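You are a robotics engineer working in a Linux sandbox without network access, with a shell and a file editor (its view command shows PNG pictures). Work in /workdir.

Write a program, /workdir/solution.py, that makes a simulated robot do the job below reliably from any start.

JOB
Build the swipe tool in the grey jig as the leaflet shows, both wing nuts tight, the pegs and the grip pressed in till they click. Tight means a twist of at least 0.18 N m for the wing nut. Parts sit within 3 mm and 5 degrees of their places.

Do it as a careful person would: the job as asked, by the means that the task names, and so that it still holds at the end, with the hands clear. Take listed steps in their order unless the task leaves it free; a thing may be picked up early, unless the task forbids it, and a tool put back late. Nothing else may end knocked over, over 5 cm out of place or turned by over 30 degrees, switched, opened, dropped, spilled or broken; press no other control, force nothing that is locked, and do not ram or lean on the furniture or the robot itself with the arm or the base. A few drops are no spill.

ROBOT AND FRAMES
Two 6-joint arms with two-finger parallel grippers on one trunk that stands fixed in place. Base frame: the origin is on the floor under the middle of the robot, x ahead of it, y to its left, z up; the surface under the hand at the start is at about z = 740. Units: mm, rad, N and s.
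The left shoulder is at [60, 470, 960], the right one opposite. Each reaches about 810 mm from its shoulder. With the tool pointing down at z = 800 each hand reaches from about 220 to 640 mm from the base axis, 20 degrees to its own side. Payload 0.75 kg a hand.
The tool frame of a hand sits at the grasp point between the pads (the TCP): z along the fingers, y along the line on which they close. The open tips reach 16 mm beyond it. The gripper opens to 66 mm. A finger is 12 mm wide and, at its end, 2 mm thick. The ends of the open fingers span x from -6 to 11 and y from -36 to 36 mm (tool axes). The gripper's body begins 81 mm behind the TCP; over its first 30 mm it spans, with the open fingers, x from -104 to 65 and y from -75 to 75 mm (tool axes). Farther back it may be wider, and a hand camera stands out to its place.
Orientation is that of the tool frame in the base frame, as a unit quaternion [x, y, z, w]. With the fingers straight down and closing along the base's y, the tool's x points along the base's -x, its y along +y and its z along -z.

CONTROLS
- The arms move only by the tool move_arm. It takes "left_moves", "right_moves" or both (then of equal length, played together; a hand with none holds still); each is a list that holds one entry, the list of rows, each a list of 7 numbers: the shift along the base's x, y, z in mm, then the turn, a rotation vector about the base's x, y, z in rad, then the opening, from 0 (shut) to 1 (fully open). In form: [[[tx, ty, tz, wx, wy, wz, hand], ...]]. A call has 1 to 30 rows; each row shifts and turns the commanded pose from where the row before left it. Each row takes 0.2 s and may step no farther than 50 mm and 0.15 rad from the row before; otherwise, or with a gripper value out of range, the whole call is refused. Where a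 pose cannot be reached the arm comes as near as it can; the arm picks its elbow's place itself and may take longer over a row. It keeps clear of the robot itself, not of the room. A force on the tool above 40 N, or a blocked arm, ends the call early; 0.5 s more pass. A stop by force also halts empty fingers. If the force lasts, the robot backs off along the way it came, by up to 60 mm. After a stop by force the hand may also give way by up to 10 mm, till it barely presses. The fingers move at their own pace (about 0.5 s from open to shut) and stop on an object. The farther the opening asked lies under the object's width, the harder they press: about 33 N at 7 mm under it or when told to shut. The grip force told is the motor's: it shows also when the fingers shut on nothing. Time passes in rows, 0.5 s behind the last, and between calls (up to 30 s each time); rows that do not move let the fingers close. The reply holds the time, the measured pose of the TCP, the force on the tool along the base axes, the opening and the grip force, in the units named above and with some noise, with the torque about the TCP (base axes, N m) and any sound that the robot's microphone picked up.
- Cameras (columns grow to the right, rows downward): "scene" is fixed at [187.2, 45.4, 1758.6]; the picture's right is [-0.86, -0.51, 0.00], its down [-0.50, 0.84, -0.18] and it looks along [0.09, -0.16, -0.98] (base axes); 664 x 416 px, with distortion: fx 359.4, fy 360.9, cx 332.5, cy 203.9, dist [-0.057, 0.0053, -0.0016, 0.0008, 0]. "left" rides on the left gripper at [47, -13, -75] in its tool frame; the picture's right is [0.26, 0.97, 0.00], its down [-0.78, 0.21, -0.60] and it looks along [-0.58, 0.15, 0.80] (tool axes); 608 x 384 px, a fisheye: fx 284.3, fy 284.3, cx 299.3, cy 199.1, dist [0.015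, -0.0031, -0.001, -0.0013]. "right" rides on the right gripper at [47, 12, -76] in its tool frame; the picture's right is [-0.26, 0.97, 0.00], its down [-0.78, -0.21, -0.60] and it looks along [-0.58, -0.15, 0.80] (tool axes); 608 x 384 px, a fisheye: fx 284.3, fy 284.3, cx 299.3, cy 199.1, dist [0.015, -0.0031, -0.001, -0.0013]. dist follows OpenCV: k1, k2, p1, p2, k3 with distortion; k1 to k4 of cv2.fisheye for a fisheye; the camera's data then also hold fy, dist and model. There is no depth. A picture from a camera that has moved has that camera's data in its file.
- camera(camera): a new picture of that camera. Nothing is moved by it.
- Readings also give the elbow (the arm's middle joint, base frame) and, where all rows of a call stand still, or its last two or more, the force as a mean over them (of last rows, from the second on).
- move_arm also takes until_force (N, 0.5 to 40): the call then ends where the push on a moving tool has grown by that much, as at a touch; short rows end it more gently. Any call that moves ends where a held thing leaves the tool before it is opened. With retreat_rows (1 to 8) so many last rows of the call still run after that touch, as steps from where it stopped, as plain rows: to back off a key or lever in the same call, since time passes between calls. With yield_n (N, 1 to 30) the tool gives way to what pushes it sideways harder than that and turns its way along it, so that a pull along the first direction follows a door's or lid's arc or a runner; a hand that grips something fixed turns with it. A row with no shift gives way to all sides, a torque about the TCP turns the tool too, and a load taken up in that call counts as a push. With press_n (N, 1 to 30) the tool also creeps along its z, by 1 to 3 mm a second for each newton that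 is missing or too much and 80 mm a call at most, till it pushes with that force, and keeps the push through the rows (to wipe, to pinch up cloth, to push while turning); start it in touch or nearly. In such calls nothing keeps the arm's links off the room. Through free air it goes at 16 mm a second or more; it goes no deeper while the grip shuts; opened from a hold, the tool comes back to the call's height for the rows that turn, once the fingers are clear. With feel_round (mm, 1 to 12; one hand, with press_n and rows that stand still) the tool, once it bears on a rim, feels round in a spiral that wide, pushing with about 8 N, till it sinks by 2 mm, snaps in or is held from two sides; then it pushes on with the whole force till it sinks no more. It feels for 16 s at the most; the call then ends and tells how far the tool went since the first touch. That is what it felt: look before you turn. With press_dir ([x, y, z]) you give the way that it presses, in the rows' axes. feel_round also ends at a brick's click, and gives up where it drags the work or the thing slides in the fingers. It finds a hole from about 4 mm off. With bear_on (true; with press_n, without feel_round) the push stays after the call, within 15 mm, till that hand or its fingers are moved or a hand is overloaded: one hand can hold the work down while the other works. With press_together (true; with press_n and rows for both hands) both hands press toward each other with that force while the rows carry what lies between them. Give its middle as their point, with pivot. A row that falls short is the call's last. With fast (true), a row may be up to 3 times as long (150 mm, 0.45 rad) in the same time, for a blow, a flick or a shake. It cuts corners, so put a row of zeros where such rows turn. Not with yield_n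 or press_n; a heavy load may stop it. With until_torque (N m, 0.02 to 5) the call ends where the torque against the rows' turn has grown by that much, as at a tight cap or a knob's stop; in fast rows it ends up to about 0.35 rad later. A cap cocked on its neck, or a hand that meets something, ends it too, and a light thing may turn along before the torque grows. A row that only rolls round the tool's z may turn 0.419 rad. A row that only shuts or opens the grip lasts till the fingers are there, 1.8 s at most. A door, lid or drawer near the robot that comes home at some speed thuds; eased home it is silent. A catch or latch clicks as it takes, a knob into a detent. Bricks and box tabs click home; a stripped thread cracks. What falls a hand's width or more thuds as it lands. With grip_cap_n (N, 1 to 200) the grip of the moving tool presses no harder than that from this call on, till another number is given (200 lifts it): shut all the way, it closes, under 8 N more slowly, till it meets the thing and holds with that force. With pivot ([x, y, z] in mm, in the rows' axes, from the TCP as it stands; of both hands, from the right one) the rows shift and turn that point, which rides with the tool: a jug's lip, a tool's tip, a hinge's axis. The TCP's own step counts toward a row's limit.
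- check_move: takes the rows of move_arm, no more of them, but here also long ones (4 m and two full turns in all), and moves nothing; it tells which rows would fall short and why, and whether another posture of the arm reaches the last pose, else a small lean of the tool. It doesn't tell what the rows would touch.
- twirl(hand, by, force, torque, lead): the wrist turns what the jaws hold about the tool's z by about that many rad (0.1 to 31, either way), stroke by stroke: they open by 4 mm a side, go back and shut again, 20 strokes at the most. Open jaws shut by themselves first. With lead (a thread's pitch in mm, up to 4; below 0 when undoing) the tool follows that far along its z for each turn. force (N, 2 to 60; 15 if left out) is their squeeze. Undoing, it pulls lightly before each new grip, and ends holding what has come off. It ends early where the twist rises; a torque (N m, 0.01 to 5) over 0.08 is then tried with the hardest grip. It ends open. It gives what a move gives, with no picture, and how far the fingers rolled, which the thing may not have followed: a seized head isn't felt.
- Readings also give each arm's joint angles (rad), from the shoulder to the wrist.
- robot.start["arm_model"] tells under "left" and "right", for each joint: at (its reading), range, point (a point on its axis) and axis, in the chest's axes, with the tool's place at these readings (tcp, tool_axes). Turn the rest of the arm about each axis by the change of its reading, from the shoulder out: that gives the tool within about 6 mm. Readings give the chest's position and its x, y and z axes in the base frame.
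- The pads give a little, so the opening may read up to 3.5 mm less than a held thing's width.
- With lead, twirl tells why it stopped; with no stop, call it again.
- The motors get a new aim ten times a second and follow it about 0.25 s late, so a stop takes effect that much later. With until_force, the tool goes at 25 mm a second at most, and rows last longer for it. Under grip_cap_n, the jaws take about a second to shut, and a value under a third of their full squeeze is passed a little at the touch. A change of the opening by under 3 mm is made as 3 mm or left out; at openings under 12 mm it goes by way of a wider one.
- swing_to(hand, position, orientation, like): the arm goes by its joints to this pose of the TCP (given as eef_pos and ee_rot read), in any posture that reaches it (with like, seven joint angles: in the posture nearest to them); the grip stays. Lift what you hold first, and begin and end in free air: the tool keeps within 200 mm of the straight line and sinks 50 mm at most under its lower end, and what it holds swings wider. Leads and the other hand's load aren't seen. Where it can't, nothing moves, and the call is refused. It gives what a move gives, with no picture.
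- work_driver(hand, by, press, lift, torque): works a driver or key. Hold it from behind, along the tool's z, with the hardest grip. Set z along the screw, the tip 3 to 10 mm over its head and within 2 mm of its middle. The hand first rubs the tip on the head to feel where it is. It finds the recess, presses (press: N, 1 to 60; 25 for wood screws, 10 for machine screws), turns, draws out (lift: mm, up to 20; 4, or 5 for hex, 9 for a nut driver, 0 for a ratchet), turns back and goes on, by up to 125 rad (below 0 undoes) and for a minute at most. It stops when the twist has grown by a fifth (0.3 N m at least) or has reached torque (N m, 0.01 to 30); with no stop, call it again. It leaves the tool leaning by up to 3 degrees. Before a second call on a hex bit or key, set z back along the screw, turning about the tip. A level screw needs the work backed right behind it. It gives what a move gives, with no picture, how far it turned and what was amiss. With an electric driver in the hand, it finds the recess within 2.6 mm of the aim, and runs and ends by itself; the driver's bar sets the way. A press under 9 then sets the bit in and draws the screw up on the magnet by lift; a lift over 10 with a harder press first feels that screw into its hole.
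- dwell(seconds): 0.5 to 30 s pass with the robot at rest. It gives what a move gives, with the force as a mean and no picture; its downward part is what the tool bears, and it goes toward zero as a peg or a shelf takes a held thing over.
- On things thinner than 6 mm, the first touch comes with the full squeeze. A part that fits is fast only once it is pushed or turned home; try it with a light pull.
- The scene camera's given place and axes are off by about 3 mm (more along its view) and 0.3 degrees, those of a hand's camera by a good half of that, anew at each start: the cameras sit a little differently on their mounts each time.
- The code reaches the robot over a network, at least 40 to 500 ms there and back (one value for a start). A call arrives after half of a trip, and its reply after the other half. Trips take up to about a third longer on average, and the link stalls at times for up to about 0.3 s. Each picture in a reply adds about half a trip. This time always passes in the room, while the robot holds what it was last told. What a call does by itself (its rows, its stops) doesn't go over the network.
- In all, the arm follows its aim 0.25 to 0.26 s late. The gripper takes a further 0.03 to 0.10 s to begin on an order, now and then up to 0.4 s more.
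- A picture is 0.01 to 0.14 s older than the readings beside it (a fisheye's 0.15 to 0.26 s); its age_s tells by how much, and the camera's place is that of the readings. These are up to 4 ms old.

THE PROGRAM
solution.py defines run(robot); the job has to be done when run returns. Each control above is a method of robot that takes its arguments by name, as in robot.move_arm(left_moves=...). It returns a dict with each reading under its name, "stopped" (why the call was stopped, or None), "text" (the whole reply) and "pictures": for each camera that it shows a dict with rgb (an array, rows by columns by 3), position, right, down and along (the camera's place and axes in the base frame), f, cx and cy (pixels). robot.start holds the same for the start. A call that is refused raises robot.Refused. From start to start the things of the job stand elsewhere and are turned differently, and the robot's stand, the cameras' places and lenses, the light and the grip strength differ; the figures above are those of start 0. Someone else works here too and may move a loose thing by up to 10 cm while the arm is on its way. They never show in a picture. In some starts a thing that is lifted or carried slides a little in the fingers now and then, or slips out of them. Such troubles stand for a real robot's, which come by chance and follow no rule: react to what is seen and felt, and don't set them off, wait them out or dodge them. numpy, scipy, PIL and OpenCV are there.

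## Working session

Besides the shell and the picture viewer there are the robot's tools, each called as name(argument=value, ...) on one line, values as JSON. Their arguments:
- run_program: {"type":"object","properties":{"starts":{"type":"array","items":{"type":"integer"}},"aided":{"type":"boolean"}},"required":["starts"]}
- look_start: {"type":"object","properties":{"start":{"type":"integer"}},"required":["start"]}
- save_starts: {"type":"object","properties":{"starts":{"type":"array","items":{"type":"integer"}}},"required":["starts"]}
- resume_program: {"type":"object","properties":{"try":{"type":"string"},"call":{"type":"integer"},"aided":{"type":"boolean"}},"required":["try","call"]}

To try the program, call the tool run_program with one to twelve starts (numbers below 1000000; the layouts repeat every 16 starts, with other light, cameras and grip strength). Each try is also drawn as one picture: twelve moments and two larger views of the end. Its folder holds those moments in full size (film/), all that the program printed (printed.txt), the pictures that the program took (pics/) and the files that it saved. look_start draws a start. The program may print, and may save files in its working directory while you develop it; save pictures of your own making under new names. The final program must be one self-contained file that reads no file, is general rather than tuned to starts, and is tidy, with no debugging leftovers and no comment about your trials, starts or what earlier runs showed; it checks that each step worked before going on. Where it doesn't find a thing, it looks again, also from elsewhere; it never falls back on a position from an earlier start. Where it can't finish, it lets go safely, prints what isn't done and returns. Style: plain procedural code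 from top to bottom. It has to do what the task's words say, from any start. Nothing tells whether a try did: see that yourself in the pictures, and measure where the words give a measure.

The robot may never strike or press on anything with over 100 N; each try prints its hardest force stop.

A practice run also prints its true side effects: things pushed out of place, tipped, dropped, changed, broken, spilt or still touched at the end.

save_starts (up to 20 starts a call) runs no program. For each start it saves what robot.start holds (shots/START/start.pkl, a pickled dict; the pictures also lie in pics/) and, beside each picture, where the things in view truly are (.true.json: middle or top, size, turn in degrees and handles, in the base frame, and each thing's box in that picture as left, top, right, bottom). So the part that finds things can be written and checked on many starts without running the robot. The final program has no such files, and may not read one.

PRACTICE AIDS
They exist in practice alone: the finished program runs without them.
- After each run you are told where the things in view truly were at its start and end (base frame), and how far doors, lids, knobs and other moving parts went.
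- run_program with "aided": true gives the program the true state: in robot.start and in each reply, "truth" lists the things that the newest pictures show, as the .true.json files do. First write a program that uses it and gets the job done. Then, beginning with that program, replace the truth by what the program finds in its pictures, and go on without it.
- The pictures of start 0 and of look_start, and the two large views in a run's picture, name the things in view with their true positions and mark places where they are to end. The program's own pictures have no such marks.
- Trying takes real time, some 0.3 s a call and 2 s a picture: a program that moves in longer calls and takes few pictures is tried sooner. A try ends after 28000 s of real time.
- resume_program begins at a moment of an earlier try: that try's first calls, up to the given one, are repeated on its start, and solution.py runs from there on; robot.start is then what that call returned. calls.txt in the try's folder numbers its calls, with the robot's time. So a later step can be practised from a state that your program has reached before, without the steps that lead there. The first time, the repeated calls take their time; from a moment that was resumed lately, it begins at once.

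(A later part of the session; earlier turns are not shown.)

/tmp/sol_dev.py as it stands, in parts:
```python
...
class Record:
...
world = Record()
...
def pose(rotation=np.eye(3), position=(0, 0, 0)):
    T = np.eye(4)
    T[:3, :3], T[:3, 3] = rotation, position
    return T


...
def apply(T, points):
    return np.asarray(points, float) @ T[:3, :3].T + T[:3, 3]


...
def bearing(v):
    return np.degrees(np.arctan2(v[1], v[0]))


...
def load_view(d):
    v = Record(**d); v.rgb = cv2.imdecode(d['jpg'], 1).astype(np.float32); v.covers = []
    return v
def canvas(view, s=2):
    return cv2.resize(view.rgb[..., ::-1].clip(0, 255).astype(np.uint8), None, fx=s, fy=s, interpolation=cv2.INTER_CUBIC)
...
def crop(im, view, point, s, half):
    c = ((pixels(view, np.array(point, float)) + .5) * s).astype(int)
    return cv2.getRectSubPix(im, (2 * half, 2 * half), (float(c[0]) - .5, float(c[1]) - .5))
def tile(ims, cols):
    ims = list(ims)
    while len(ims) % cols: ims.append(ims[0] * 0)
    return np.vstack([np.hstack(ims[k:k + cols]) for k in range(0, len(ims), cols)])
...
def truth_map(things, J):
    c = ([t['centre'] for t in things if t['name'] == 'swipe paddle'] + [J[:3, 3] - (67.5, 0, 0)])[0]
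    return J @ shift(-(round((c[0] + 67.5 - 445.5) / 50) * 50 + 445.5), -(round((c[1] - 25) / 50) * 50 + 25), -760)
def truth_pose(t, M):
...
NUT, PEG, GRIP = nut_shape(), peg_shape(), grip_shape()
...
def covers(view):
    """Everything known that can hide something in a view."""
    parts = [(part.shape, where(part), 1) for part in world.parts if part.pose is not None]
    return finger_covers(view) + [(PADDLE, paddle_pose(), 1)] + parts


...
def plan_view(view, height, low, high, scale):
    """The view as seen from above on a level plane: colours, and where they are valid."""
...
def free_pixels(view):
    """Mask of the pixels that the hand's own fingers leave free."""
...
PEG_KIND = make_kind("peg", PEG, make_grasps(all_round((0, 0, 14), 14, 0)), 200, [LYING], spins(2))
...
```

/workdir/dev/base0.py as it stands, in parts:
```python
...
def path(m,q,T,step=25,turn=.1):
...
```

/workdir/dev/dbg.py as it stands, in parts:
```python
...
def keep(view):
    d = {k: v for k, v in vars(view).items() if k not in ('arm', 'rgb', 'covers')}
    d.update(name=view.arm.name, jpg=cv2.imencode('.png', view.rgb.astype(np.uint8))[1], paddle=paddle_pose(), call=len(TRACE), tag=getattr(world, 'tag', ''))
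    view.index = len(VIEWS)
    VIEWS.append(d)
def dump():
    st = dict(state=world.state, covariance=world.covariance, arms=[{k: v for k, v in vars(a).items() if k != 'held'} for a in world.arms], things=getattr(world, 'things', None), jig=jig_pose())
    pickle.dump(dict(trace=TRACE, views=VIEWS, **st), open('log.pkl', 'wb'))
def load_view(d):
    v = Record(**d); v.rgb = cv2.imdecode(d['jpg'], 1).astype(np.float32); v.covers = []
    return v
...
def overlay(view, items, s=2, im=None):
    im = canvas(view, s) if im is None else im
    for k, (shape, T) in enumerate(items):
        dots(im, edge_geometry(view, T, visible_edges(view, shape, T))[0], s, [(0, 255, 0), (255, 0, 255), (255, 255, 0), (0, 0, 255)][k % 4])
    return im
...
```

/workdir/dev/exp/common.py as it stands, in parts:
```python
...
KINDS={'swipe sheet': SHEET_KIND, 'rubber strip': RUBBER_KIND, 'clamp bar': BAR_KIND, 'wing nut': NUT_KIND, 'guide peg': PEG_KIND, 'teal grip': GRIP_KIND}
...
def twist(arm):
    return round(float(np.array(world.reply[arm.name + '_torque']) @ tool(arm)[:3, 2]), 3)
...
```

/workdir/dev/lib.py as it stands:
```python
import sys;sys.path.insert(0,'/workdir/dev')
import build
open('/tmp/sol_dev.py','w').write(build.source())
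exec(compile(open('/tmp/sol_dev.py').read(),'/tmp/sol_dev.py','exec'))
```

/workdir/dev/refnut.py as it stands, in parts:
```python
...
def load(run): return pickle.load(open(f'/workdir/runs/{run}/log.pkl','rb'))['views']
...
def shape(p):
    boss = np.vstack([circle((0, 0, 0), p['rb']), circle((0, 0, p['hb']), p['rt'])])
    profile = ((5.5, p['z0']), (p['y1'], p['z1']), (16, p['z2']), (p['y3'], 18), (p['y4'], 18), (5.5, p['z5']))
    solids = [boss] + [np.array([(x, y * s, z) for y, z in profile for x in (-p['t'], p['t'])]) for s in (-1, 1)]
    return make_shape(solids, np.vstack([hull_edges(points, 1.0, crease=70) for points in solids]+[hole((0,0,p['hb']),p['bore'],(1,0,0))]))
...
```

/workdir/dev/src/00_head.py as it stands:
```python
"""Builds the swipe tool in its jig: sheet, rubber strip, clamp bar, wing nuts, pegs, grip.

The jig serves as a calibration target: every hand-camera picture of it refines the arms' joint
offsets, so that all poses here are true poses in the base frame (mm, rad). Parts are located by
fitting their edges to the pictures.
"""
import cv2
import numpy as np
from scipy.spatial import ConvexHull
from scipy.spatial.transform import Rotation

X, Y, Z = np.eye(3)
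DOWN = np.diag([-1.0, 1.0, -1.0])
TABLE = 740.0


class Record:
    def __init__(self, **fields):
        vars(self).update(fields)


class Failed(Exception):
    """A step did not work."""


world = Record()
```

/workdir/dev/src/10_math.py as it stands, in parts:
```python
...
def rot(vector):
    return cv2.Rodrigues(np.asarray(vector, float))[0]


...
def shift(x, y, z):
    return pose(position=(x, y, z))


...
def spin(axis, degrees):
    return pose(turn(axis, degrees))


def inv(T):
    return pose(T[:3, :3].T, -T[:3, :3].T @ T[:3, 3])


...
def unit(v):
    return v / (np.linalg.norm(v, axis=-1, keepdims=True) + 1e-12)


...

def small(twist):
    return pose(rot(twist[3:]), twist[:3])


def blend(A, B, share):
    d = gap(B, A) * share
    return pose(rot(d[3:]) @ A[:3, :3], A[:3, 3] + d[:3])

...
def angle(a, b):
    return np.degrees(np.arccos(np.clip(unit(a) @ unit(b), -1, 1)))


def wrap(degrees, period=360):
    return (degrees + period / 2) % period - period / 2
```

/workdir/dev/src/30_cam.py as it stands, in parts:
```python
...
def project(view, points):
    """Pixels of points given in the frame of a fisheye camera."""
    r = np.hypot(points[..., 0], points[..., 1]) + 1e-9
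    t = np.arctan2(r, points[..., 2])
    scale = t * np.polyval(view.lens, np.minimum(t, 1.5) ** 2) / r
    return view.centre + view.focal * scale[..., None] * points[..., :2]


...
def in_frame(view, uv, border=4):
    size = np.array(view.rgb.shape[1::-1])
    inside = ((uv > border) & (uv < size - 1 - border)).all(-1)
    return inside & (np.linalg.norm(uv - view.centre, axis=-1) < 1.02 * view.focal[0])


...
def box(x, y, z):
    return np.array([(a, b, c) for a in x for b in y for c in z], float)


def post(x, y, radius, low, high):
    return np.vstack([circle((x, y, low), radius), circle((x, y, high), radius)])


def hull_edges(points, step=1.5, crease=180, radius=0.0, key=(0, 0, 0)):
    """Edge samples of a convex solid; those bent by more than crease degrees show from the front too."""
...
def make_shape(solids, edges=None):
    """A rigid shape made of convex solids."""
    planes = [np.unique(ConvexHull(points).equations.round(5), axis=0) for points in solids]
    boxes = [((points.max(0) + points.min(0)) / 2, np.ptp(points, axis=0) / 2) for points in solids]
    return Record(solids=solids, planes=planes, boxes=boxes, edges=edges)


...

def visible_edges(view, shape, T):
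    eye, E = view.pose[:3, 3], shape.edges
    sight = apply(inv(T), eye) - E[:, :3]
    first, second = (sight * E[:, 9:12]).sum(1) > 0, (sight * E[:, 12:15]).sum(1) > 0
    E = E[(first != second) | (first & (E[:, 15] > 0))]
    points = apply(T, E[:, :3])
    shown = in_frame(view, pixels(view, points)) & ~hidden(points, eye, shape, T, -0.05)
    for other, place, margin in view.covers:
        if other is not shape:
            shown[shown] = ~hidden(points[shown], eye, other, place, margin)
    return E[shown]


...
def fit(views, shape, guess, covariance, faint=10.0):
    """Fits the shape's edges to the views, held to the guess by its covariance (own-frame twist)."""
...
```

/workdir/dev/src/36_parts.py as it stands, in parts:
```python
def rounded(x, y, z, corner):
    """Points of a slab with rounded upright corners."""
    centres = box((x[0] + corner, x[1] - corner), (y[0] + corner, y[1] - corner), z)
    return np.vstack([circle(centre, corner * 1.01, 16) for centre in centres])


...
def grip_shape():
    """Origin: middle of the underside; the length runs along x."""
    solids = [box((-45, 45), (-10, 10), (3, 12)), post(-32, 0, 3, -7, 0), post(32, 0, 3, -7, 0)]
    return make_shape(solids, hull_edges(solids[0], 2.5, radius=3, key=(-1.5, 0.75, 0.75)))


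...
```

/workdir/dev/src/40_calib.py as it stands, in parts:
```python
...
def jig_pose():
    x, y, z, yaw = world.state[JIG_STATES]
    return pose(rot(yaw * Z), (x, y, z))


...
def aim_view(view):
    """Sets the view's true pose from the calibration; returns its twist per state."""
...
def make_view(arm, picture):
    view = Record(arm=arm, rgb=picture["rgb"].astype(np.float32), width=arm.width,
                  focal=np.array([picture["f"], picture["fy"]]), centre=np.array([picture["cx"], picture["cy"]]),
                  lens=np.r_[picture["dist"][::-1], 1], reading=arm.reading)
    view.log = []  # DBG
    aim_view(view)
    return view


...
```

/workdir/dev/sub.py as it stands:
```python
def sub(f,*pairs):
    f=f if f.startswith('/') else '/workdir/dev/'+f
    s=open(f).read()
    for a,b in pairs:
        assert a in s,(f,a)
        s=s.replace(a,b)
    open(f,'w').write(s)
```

```bash
cd /workdir/dev; cat > data.py <<'E'
exec(open('/workdir/dev/lib.py').read())
exec(open('/workdir/dev/exp/common.py').read())
import glob
RUNS=['026_start%d'%n for n in (16,17,18,20,21,22,23,24,25,26,27,28)]+['025_start3','025_start15']
def load_run(run):
    """Sets the world to the run's final calibration; returns views by tag and truth poses."""
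    L=pickle.load(open(f'/workdir/runs/{run}/log.pkl','rb'))
    world.state,world.covariance=L['state'],L['covariance']; world.arms=[Record(**a,held=None) for a in L['arms']]
    world.parts=[];world.furniture=[];world.jig_found=True;world.things=L['things']; V=[]
    for k,d in enumerate(L['views']):
        if d['tag']=='peg': break
        v=load_view(d); v.arm=world.arms[d['name']=='right']; v.index=k
        if d['tag']=='cal': aim_view(v)
        v.covers=covers(v); V.append(v)
    world.views=[v for v in V if v.tag in('cal','survey')]
    M=truth_map(L['things'],jig_pose()); truth=[]
    for t in L['things']:
        if 'centre' in t and 'yaw' in t: truth.append(Record(name=t['name'],centre=apply(M,t['centre']),yaw=t['yaw']+bearing(M[:,0]),tilt=t.get('tilt'),pose=truth_pose(t,M),size=t['size']))
    return V,truth
E
cat > /tmp/t.py <<'E'
exec(open('/workdir/dev/data.py').read())
ims=[]
for run in RUNS[:2]+RUNS[7:9]+RUNS[11:12]:
    V,truth=load_run(run); J=jig_pose()[:3,3]; low,high=J[:2]+(-290,-560),J[:2]+(300,520)
    acc=w=0
    for v in world.views:
        if v.tag!='survey': continue
        c,ok=plan_view(v,747,low,high,1.5); x,y=np.meshgrid(np.arange(low[0],high[0],1.5),np.arange(low[1],high[1],1.5))
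        d=np.hypot(x-v.pose[0,3],y-v.pose[1,3]); ww=ok*np.exp(-d/25.)
        acc=acc+c*ww[...,None]; w=w+ww
    ims.append((acc/(w[...,None]+1e-12))[::-1,:,::-1].astype(np.uint8)); print(run,len(world.views))
cv2.imwrite('/tmp/m.png',tile(ims,5))
E
rm -f /tmp/m.png; python3 /tmp/t.py
```

```text
026_start16 41
026_start17 41
026_start24 40
026_start25 41
026_start28 40
```

View /tmp/m.png

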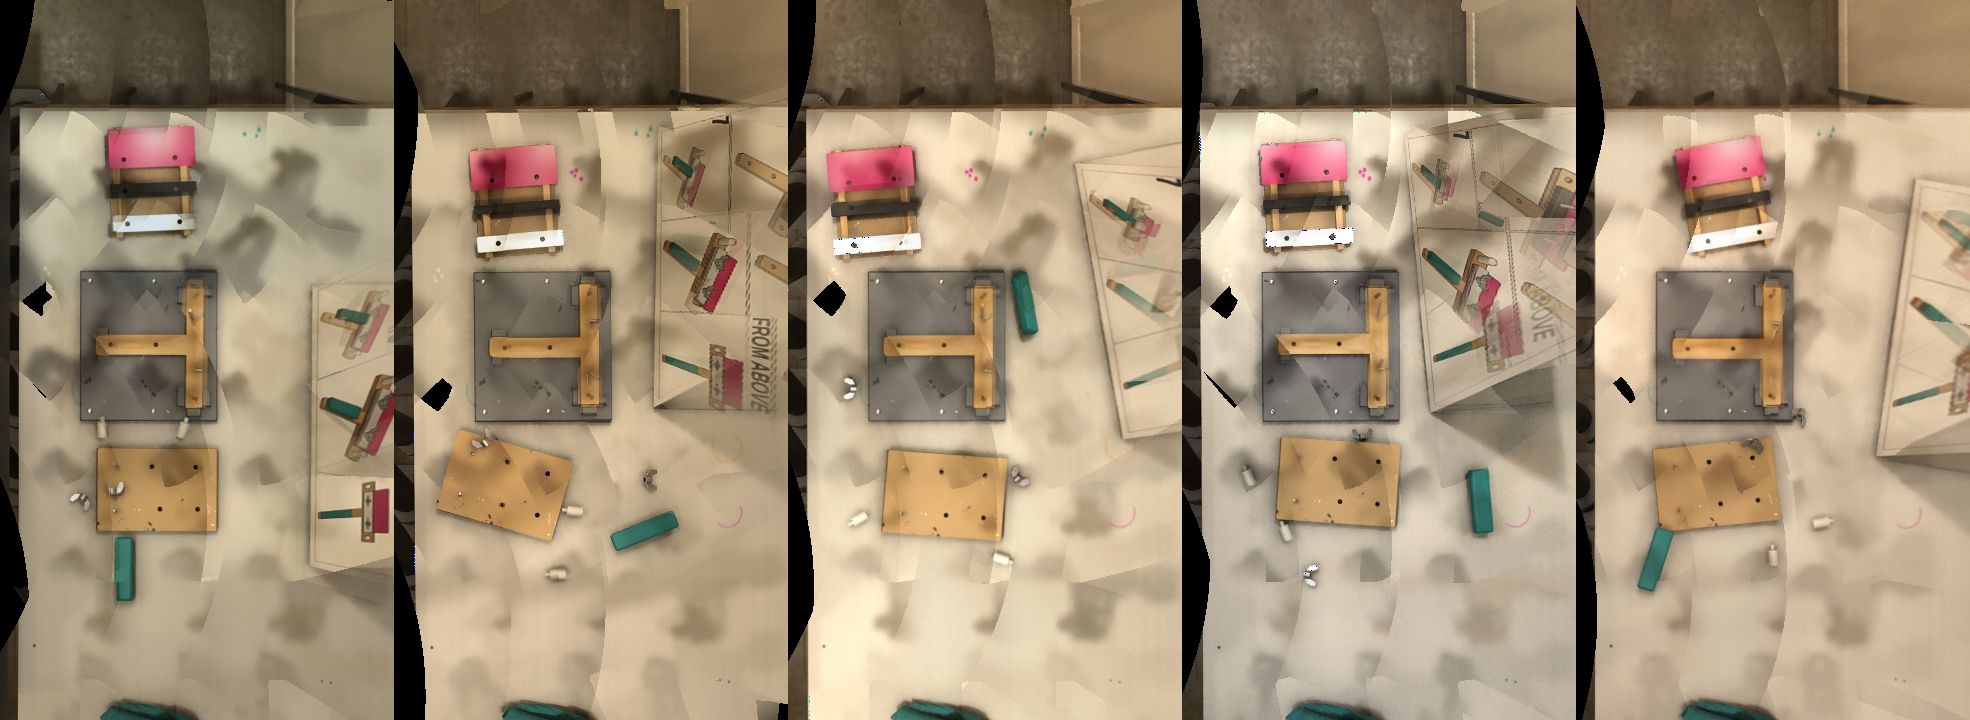

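```bash
cd /workdir/dev; cat > /tmp/t.py <<'E'
exec(open('/workdir/dev/data.py').read())
ims=[]
for run in (RUNS[0],RUNS[2],RUNS[7]):
    V,truth=load_run(run); t=[t for t in truth if 'grip' in t.name][0]
    for v in V:
        if 'grip' in v.tag: ims.append(crop(canvas(v,2),v,t.centre,2,230))
cv2.imwrite('/tmp/m.png',tile(ims[:8],4))
E
rm -f /tmp/m.png; python3 /tmp/t.py
```

```text
(no output)
```

View /tmp/m.png

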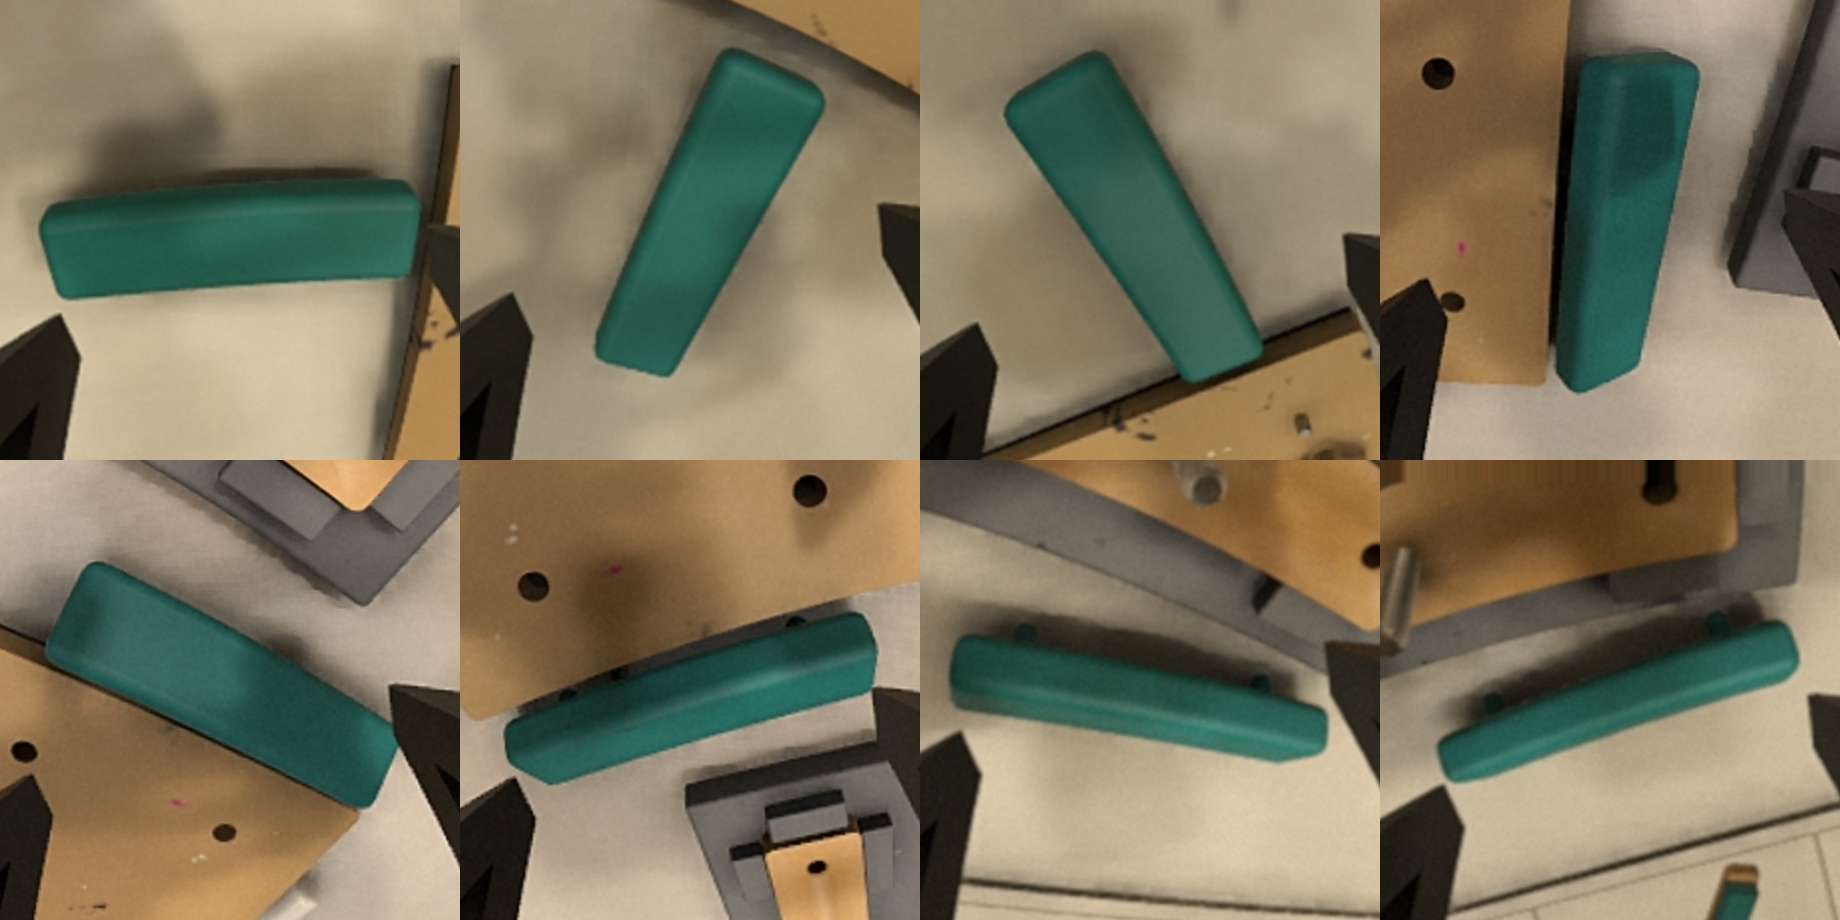

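```bash
cd /workdir/dev; python3 - <<'E'
from sub import sub
sub('src/10_math.py',('''def small(twist):
    return pose(rot(twist[3:]), twist[:3])
''','''def small(twist):
    """Pose of a shift and rotation vector, or a stack of such."""
    T = np.zeros(twist.shape[:-1] + (4, 4))
    T[..., :3, :3] = Rotation.from_rotvec(twist[..., 3:].reshape(-1, 3)).as_matrix().reshape(T[..., :3, :3].shape)
    T[..., :3, 3], T[..., 3, 3] = twist[..., :3], 1
    return T
'''))
sub('src/36_parts.py',('''    solids = [box((-45, 45), (-10, 10), (3, 12)), post(-32, 0, 3, -7, 0), post(32, 0, 3, -7, 0)]
    return make_shape(solids, hull_edges(solids[0], 2.5, radius=3, key=(-1.5, 0.75, 0.75)))''',
'''    body = np.vstack([rounded((inset - 48, 48 - inset), (inset - 13, 13 - inset), (z,), 4 - inset)
                      for z, inset in ((0, 0), (12, 0), (14.1, 0.9), (15, 3))])
    solids = [body, post(-32, 0, 3, -7, 0), post(32, 0, 3, -7, 0)]
    return make_shape(solids, np.vstack([hull_edges(points, 2, key=(-1.5, 0.75, 0.75)) for points in solids]))'''))
E
cat > src/42_search.py <<'E'
# ---------------------------------------------------------------- searching for a shape's pose

def blur(image, sigma):
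    return cv2.GaussianBlur(image, (0, 0), sigma)


def edge_field(colours, valid):
    """Directions of a picture's edges as vectors of twice their angle, alike for faint and strong edges."""
    colours = blur(colours, 0.7)
    level = blur(colours.mean(2, keepdims=True), 3)[..., None] + 30
    gx, gy = [cv2.Sobel(colours, -1, *way) / level for way in ((1, 0), (0, 1))]
    power = (gx ** 2 + gy ** 2).sum(2)
    power += FLOOR * np.median(power[valid]) + LOCAL * blur(power, 2.5) + 1e-6
    return np.dstack([(gx ** 2 - gy ** 2).sum(2), 2 * (gx * gy).sum(2)]) * (valid / power)[..., None]


def ridges(field, sigma):
    return blur(field, sigma) - blur(field, 2 * sigma + 2)


def agreement(view, sigma, points, tangents):
    """How well edge samples, given in the camera's frame, agree with the edges in the view."""
    if sigma not in view.fields:
        view.fields[sigma] = ridges(edge_field(view.rgb, free_pixels(view)), sigma)
    uv = project(view, points)
    u, v = unit(project(view, points + 0.1 * tangents) - uv).T
    column, row = uv.round().astype(int).clip(0, np.array(view.rgb.shape[1::-1]) - 1).T
    a, b = view.fields[sigma][row, column].T
    return (a * (v * v - u * u) - 2 * b * u * v) * in_frame(view, uv)


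def rough_merits(views, shape, poses, sigma):
    """Agreement of the shape's outline at each of many poses, heedless of what hides it."""
    E, total, count = shape.edges[::1 + len(shape.edges) // 400].astype(np.float32), 0, 1
    for view in views:
        T = (inv(view.pose) @ poses).astype(np.float32)
        n, e = np.nonzero(outlining(E, -(T[:, None, :3, 3] @ T[:, :3, :3])[:, 0]))
        placed = T[n, :3, :3] @ E[e, :6].reshape(-1, 2, 3).swapaxes(1, 2)
        total += np.bincount(n, agreement(view, sigma, placed[..., 0] + T[n, :3, 3], placed[..., 1]), len(poses))
        count += np.bincount(n, minlength=len(poses))
    return total / np.sqrt(count)


def judge(views, shape, found):
    """Adds to a fit how well its visible edges agree with the views: their mean, and a merit."""
    values = [np.zeros(1)]
    for view in views:
        E, T = visible_edges(view, shape, found.pose), inv(view.pose) @ found.pose
        values.append(agreement(view, 0.6, apply(T, E[:, :3]), E[:, 3:6] @ T[:3, :3].T))
    values = np.concatenate(values)
    found.match, found.merit = values.mean(), values.sum() / np.sqrt(len(values))
    return found


def search(views, shape, guesses, spread, count=4000):
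    """Scatters poses round the guesses by the spread (own-frame twist), breeds the best, and fits the winners."""
    def scatter(poses, copies, scale):
        return poses[:, None] @ small(world.dice.normal(size=(len(poses), copies, 6)) * spread * scale)

    poses = scatter(guesses, count // len(guesses), 1).reshape(-1, 4, 4)
    merits = rough_merits(views, shape, poses, 3)
    for kept, scale, sigma in ((60, 0.45, 3), (45, 0.35, 3), (35, 0.3, 1.5), (25, 0.2, 1.5), (18, 0.15, 1.5), (12, 0.1, 0.6)):
        poses = poses[merits.argsort()[-kept:]]
        brood = np.concatenate([poses[:, None], scatter(poses, 40, scale)], 1)
        merits = rough_merits(views, shape, brood.reshape(-1, 4, 4), sigma).reshape(kept, -1)
        poses, merits = brood[np.arange(kept), merits.argmax(1)], merits.max(1)
    fits = [judge(views, shape, fit(views, shape, T, np.diag(0.2 * spread) ** 2, 6)) for T in poses[merits.argsort()[-8:]]]
    return max(fits, key=lambda found: found.merit)
FLOOR, LOCAL = 6, 0.5
E
python3 - <<'E'
import sys; sys.path.insert(0,'/workdir/dev')
from sub import sub
sub('src/30_cam.py',('''def visible_edges(view, shape, T):
    eye, E = view.pose[:3, 3], shape.edges
    sight = apply(inv(T), eye) - E[:, :3]
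    first, second = (sight * E[:, 9:12]).sum(1) > 0, (sight * E[:, 12:15]).sum(1) > 0
    E = E[(first != second) | (first & (E[:, 15] > 0))]
''','''def outlining(E, eyes):
    """Which edge samples show as edges from an eye, or several, given in the shape's frame."""
    first, second = [eyes @ faces.T > (E[:, :3] * faces).sum(1) for faces in (E[:, 9:12], E[:, 12:15])]
    return (first != second) | (first & (E[:, 15] > 0))


def visible_edges(view, shape, T):
    eye = view.pose[:3, 3]
    E = shape.edges[outlining(shape.edges, apply(inv(T), eye))]
'''))
sub('src/40_calib.py',('reading=arm.reading)','reading=arm.reading, fields={})'))
sub('src/00_head.py',('world = Record()','world = Record(dice=np.random.default_rng(0))'))
sub('dbg.py',("('arm', 'rgb', 'covers')","('arm', 'rgb', 'covers', 'fields')"),("v.covers = []","v.covers = []; v.fields = {}"))
sub('src/42_search.py',("blur(colours.mean(2, keepdims=True), 3)[..., None]","blur(colours.mean(2), 3)[..., None]"))
E
cat > tsearch.py <<'E'
exec(open('/workdir/dev/data.py').read())
def spread_of(shape,mm,deg):
    P=shape.edges[:,:3]; r=np.sqrt([(P[:,[1,2]]**2).sum(1).mean(),(P[:,[0,2]]**2).sum(1).mean(),(P[:,[0,1]]**2).sum(1).mean()])
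    return np.r_[mm,mm,mm,np.minimum(np.radians(deg),1.2*mm/r)]
def groups(V,truth,names):
    G={}
    for v in V:
        if v.tag in names and hasattr(v,'fits'): G.setdefault((v.tag,*v.fits[0][1][:3,3].round(1)),[]).append(v)
    for key,vs in G.items():
        t=min((t for t in truth if t.name==key[0]),key=lambda t:np.linalg.norm(t.centre-key[1:])); yield t,vs
if __name__=='__main__':
  name=sys.argv[1]; out={}; ims=[]; rng=np.random.default_rng(1)
  for run in eval('RUNS'+(sys.argv[2] if len(sys.argv)>2 else '')):
    V,truth=load_run(run)
    for t,vs in groups(V,truth,[name]):
        kind=KINDS[name]; t0=time.time(); c=t.centre+rng.normal(size=3)*(2,2,2)
        rests=[spin(Y,a) for a in (90,65,115)] if name in('wing nut','guide peg') else [spin(X,a) for a in (0,34,-34)]
        yaws=range(0,360,15) if name in('wing nut','guide peg') else (t.yaw+90,t.yaw-90)
        G=np.array([shift(*c)@spin(Z,a)@r@shift(*-kind.middle) for a in yaws for r in rests])
        f=search(vs,kind.shape,G,spread_of(kind.shape,3,12)); m=apply(f.pose,kind.middle)
        print(run[-2:],len(vs),'tilt',t.tilt,round(angle(f.pose[:3,2],Z),1),'err',(m-t.centre).round(1),'yaw',round(wrap(bearing(f.pose[:,{'wing nut':1,'guide peg':2}.get(name,1)])-t.yaw,180),1),f'n {f.count} share {f.share:.2f} match {f.match:.2f} merit {f.merit:.1f} {time.time()-t0:.1f}s')
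        out[run,tuple(t.centre.round())]=([v.index for v in vs],f.pose)
        ims.append(crop(overlay(vs[0],[(kind.shape,f.pose)],2),vs[0],m,2,110))
  pickle.dump(out,open('/tmp/found_%s.pkl'%name.split()[1],'wb')); cv2.imwrite('/tmp/m.png',tile(ims,8))
E
(python3 tsearch.py "wing nut" > /tmp/a.txt 2>&1 &  python3 tsearch.py "guide peg" > /tmp/b.txt 2>&1; wait); cat /tmp/a.txt /tmp/b.txt
```

```text
16 3 tilt 90 86.9 err [ 0.3  0.3 -1.2] yaw -0.6 n 263 share 0.69 match 0.23 merit 4.5 3.4s
16 3 tilt 90 91.4 err [ 0.6 -0.1 -1.5] yaw -0.0 n 297 share 0.79 match 0.22 merit 4.3 3.2s
17 3 tilt 90 91.3 err [ 0.8  0.6 -1.6] yaw -0.6 n 309 share 0.80 match 0.31 merit 6.1 3.3s
17 3 tilt 90 90.6 err [ 0.7  0.  -1.5] yaw -0.4 n 264 share 0.73 match 0.26 merit 5.0 3.5s
18 3 tilt 90 90.4 err [ 0.3 -0.5 -1.4] yaw -0.3 n 317 share 0.84 match 0.23 merit 4.5 3.5s
18 3 tilt 90 90.5 err [ 0.6 -1.2 -0.9] yaw 0.3 n 311 share 0.81 match 0.22 merit 4.4 3.4s
20 3 tilt 90 91.3 err [-0.2  0.1 -1. ] yaw 0.5 n 266 share 0.67 match 0.21 merit 4.1 3.2s
20 3 tilt 90 91.6 err [ 0.1 -1.2 -0.9] yaw 0.4 n 256 share 0.68 match 0.20 merit 3.8 3.5s
21 3 tilt 90 89.7 err [ 0.4  0.1 -1.4] yaw 0.6 n 292 share 0.75 match 0.22 merit 4.3 3.2s
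21 3 tilt 90 89.8 err [ 0.3 -0.3 -1.2] yaw 0.1 n 320 share 0.83 match 0.23 merit 4.5 3.0s
22 3 tilt 90 90.4 err [ 0.8  0.2 -1.1] yaw -0.8 n 331 share 0.85 match 0.25 merit 4.9 3.5s
22 3 tilt 90 91.0 err [ 0.3  0.1 -1.7] yaw -0.7 n 273 share 0.73 match 0.19 merit 3.7 3.8s
23 3 tilt 57 57.8 err [-0.1  0.4 -2.5] yaw -2.2 n 282 share 0.75 match 0.22 merit 4.2 3.4s
23 3 tilt 90 90.0 err [ 0.6  0.5 -1.4] yaw -0.3 n 335 share 0.86 match 0.29 merit 5.6 3.5s
24 3 tilt 90 90.0 err [ 0.4  0.1 -1.3] yaw -1.5 n 267 share 0.69 match 0.21 merit 4.1 2.3s
24 3 tilt 90 90.1 err [ 0.5 -0.2 -1.6] yaw 0.9 n 291 share 0.75 match 0.26 merit 5.1 2.3s
25 3 tilt 118 119.1 err [ 0.2 -0.4 -1.4] yaw -0.8 n 269 share 0.72 match 0.27 merit 5.2 2.3s
25 3 tilt 90 91.0 err [ 0.7  0.4 -1.2] yaw -0.0 n 291 share 0.77 match 0.24 merit 4.7 2.3s
26 3 tilt 79 79.3 err [ 0.  -0.3 -0.6] yaw 0.2 n 300 share 0.82 match 0.28 merit 5.4 2.3s
26 3 tilt 90 90.4 err [-0.2 -0.6 -1.6] yaw -0.0 n 292 share 0.76 match 0.21 merit 4.1 2.3s
27 3 tilt 90 90.0 err [-0.  -0.3 -1.2] yaw 0.7 n 283 share 0.74 match 0.23 merit 4.5 2.4s
27 3 tilt 90 90.8 err [ 0.5 -0.6 -1.1] yaw -0.3 n 324 share 0.89 match 0.33 merit 6.4 2.4s
28 3 tilt 78 76.8 err [-0.1 -0.1 -0.7] yaw -0.6 n 307 share 0.83 match 0.27 merit 5.2 2.6s
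28 3 tilt 118 117.2 err [ 0.5  0.2 -1.8] yaw -0.2 n 266 share 0.76 match 0.29 merit 5.5 2.4s
t3 3 tilt 90 89.0 err [ 0.6 -0.  -0.6] yaw 0.2 n 270 share 0.70 match 0.24 merit 4.6 2.6s
t3 3 tilt 90 89.4 err [ 0.4  0.2 -1.3] yaw -0.1 n 277 share 0.71 match 0.23 merit 4.5 2.5s
15 3 tilt 90 91.5 err [-1.9 -2.5 -1.4] yaw -0.5 n 319 share 0.84 match 0.26 merit 5.0 2.7s
15 3 tilt 90 89.8 err [-0.2 -2.6 -1.2] yaw -0.1 n 293 share 0.76 match 0.28 merit 5.5 2.7s
16 3 tilt 111 111.1 err [ 0.5  0.3 -0.9] yaw 8.9 n 223 share 0.89 match 0.35 merit 5.6 1.7s
16 3 tilt 110 110.2 err [ 1.  -0.2 -0.6] yaw -0.6 n 210 share 0.84 match 0.34 merit 5.3 1.8s
17 3 tilt 90 89.8 err [-0.4  0.1 -1.4] yaw 0.1 n 229 share 0.85 match 0.30 merit 4.9 1.9s
17 3 tilt 90 88.6 err [-0.2 -0.2 -0.9] yaw 0.2 n 214 share 0.80 match 0.25 merit 4.2 1.5s
18 3 tilt 90 89.7 err [ 2.2 -0.6 -0.2] yaw 3.9 n 155 share 0.57 match 0.17 merit 2.7 2.0s
18 3 tilt 90 90.7 err [ 0.9 -1.3 -0.5] yaw -0.2 n 178 share 0.79 match 0.22 merit 3.2 1.6s
20 3 tilt 90 90.3 err [ 0.5 -0.  -1.1] yaw -0.0 n 177 share 0.65 match 0.14 merit 2.4 1.5s
20 3 tilt 90 89.9 err [-0.3 -0.5 -0.7] yaw -1.1 n 165 share 0.73 match 0.17 merit 2.6 1.9s
21 3 tilt 90 90.3 err [ 0.3 -0.7 -1. ] yaw 0.5 n 259 share 0.90 match 0.28 merit 4.8 1.7s
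21 3 tilt 90 90.3 err [ 0.4 -0.8 -1.1] yaw -0.0 n 209 share 0.78 match 0.24 merit 4.0 1.6s
22 3 tilt 90 90.3 err [ 0.6  0.4 -1.2] yaw -0.7 n 184 share 0.68 match 0.19 merit 3.1 1.8s
22 3 tilt 90 89.0 err [-0.2 -0.4 -0.9] yaw 0.0 n 206 share 0.77 match 0.19 merit 3.1 1.6s
23 3 tilt 90 70.0 err [  0.8  -2.  -11.4] yaw -10.1 n 105 share 0.55 match 0.09 merit 1.2 1.8s
23 3 tilt 90 90.0 err [ 0.3  0.4 -1. ] yaw -0.4 n 203 share 0.83 match 0.24 merit 3.7 1.4s
24 3 tilt 90 89.5 err [-0.  -0.1 -1. ] yaw 0.4 n 212 share 0.73 match 0.24 merit 4.1 1.6s
24 3 tilt 90 90.5 err [-0.1 -0.  -1.2] yaw 0.1 n 180 share 0.81 match 0.28 merit 4.2 1.4s
25 3 tilt 90 89.8 err [ 0.3  0.9 -1.6] yaw -0.1 n 201 share 0.82 match 0.21 merit 3.4 1.7s
25 3 tilt 90 89.5 err [ 0.   0.1 -1.5] yaw 0.2 n 221 share 0.89 match 0.32 merit 5.1 1.6s
26 3 tilt 90 55.0 err [-1.  -1.3 -0.5] yaw -8.7 n 95 share 0.35 match 0.07 merit 1.1 1.4s
26 3 tilt 90 90.1 err [-0.  -0.8 -0.9] yaw 87.6 n 209 share 0.78 match 0.25 merit 4.0 1.8s
27 3 tilt 90 89.4 err [ 0.2 -0.4 -1. ] yaw -0.4 n 201 share 0.75 match 0.24 merit 3.9 1.6s
27 3 tilt 90 89.9 err [-0.3 -0.5 -1.4] yaw 0.0 n 203 share 0.82 match 0.27 merit 4.3 1.7s
28 3 tilt 90 78.6 err [-5.1 -0.7 -3.2] yaw 0.1 n 129 share 0.48 match 0.11 merit 1.8 1.5s
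28 3 tilt 90 93.3 err [ 0.1  0.5 -1.8] yaw 0.0 n 168 share 0.69 match 0.19 merit 3.0 1.3s
t3 3 tilt 90 90.9 err [ 0.1  0.3 -1. ] yaw -0.8 n 211 share 0.79 match 0.23 merit 3.8 1.9s
t3 3 tilt 90 90.0 err [ 0.1 -0.1 -0.9] yaw -0.4 n 187 share 0.69 match 0.24 merit 3.9 1.7s
15 3 tilt 90 89.2 err [-0.9 -2.6 -1.1] yaw 0.5 n 168 share 0.76 match 0.26 merit 3.9 1.4s
15 3 tilt 90 89.7 err [-1.4 -2.  -1.1] yaw -0.1 n 195 share 0.72 match 0.24 merit 3.9 1.3s
```

```bash
cd /workdir/dev; cat > /tmp/t.py <<'E'
exec(open('/workdir/dev/tsearch.py').read().split("if __name__")[0])
ims=[]
for run,k in (('026_start23',0),('026_start26',0),('026_start28',0),('026_start18',0)):
    V,truth=load_run(run); t,vs=list(groups(V,truth,['guide peg']))[k]
    row=[crop(canvas(v,2),v,t.centre,2,130) for v in vs]
    for v in vs:
        f=ridges(edge_field(v.rgb,free_pixels(v)),.6); hsv=np.dstack([(np.arctan2(f[...,1],f[...,0])/np.pi*90)%180,0*f[...,0]+255,np.linalg.norm(f,axis=2).clip(0,.7)*360]).astype(np.uint8)
        row.append(crop(cv2.resize(cv2.cvtColor(hsv,cv2.COLOR_HSV2BGR),None,fx=2,fy=2),v,t.centre,2,130))
    ims+=row
cv2.imwrite('/tmp/m.png',tile(ims,6))
E
rm -f /tmp/m.png; python3 /tmp/t.py; python3 -c "
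import json;print([t for t in json.load(open('/workdir/shots/0/pics/000_scene.true.json'))['things'] if t['name'] in ('swipe paddle','guide peg','wing nut','parts block')][::1])"
```

```text
[{'name': 'wing nut', 'centre': [328.0, -292.0, 761.0], 'size': [32.0, 14.0, 18.0], 'yaw': -179.0, 'tilt': 90, 'foot_top_z': [754.0, 768.0], 'box': [345, 141, 355, 150]}, {'name': 'wing nut', 'centre': [277.0, -307.0, 747.0], 'size': [32.0, 14.0, 18.0], 'yaw': -32.0, 'tilt': 90, 'foot_top_z': [740.0, 754.0], 'box': [364, 145, 373, 155]}, {'name': 'guide peg', 'centre': [307.0, -197.0, 751.0], 'size': [14.0, 14.0, 32.0], 'yaw': -95.0, 'tilt': 111, 'foot_top_z': [739.0, 764.0], 'box': [337, 171, 345, 181]}, {'name': 'guide peg', 'centre': [429.0, -197.0, 751.0], 'size': [14.0, 14.0, 32.0], 'yaw': -105.0, 'tilt': 110, 'foot_top_z': [739.0, 763.0], 'box': [301, 151, 310, 159]}, {'name': 'parts block', 'centre': [390.0, -290.0, 750.0], 'size': [124.0, 180.0, 21.0], 'yaw': -90.0, 'tilt': 0, 'foot_top_z': [740.0, 761.0], 'box': [295, 105, 369, 169]}, {'name': 'swipe paddle', 'centre': [378.0, -75.0, 768.0], 'size': [190.0, 165.0, 33.0], 'yaw': -90.0, 'tilt': 0, 'foot_top_z': [752.0, 785.0], 'box': [255, 157, 325, 218]}]
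```

View /tmp/m.png

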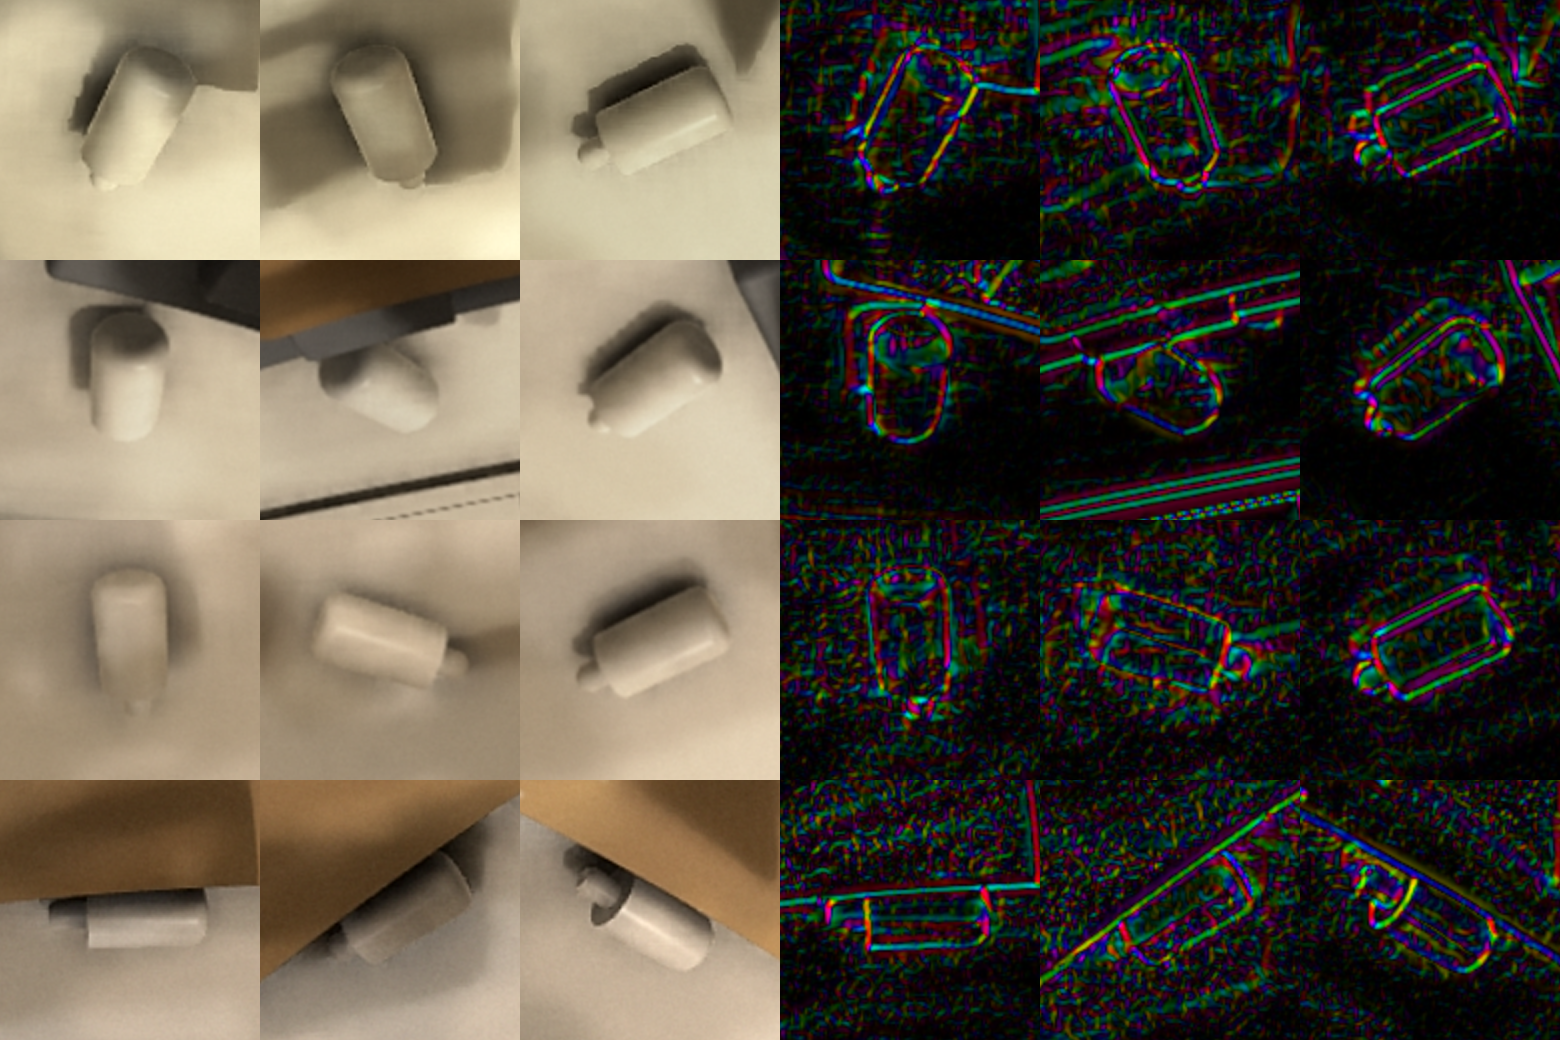

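```bash
cd /workdir/dev; python3 - <<'E'
from sub import sub
sub('src/42_search.py',('rough_merits(views, shape, poses, 3)','rough_merits(views, shape, poses, SCHED[0][2])'),('in ((60, 0.45, 3), (45, 0.35, 3), (35, 0.3, 1.5), (25, 0.2, 1.5), (18, 0.15, 1.5), (12, 0.1, 0.6)):','in SCHED:'),
('FLOOR, LOCAL = 6, 0.5','FLOOR, LOCAL = 6, 0.5\nSCHED=((60, 0.45, 3), (45, 0.35, 3), (35, 0.3, 1.5), (25, 0.2, 1.5), (18, 0.15, 1.5), (12, 0.1, 0.6))'),('scatter(poses, 40, scale)','scatter(poses, 30, scale)'))
E
cat > /tmp/t.py <<'E'
exec(open('/workdir/dev/tsearch.py').read().split("if __name__")[0])
cases=[]
for run in RUNS[:12]:
    V,truth=load_run(run)
    for t,vs in groups(V,truth,['guide peg']): cases.append((run,t,vs))
def trial(label,count=4000):
    rng=np.random.default_rng(1); bad=[]; t0=time.time(); ms=[]
    for run,t,vs in cases:
      for v in vs: v.fields={}
      for rep in range(2):
        c=t.centre+rng.normal(size=3)*(2,2,2)
        G=np.array([shift(*c)@spin(Z,a)@spin(Y,r)@shift(*-PEG_KIND.middle) for a in range(0,360,15) for r in (90,70,110)])
        f=search(vs,PEG,G,spread_of(PEG,3,9),count); e=apply(f.pose,PEG_KIND.middle)-t.centre+(0,0,1.1)
        if np.linalg.norm(e)>1.8 or abs(angle(f.pose[:3,2],Z)-t.tilt)>4: bad.append((run[-2:],round(float(f.match),2)))
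        else: ms.append(f.match)
    print(label,len(bad),bad,'min match',np.sort(ms)[:4].round(2),round((time.time()-t0)/len(cases)/2,1),'s',flush=True)
if sys.argv[1]=='a':
    SCHED=((100,.35,1.5),(60,.3,1.5),(40,.25,1.5),(25,.2,1),(18,.15,1),(12,.1,.6)); trial('1.5 12k',12000)
    SCHED=((100,.35,1.),(60,.3,1.),(40,.25,1.),(25,.2,1),(18,.15,.6),(12,.1,.6)); trial('1.0 12k',12000)
else:
    SCHED=((100,.35,1.5),(60,.3,1.5),(40,.25,1.5),(25,.2,1),(18,.15,1),(12,.1,.6))
    FLOOR,LOCAL=3,1.; trial('floor3 local1',12000)
    FLOOR,LOCAL=10,.2; trial('floor10 local.2',12000)
E
(python3 /tmp/t.py a > /tmp/a.txt 2>&1 &  python3 /tmp/t.py b > /tmp/b.txt 2>&1; wait); cat /tmp/a.txt /tmp/b.txt
```

```text
1.5 12k 2 [('18', 0.18), ('18', 0.18)] min match [0.15 0.15 0.18 0.18] 2.2 s
1.0 12k 2 [('18', 0.18), ('18', 0.18)] min match [0.14 0.15 0.17 0.18] 2.0 s
floor3 local1 1 [('18', 0.15)] min match [0.13 0.13 0.15 0.16] 2.1 s
floor10 local.2 4 [('18', 0.21), ('18', 0.21), ('20', 0.12), ('26', 0.1)] min match [0.16 0.18 0.18 0.2 ] 2.1 s
```

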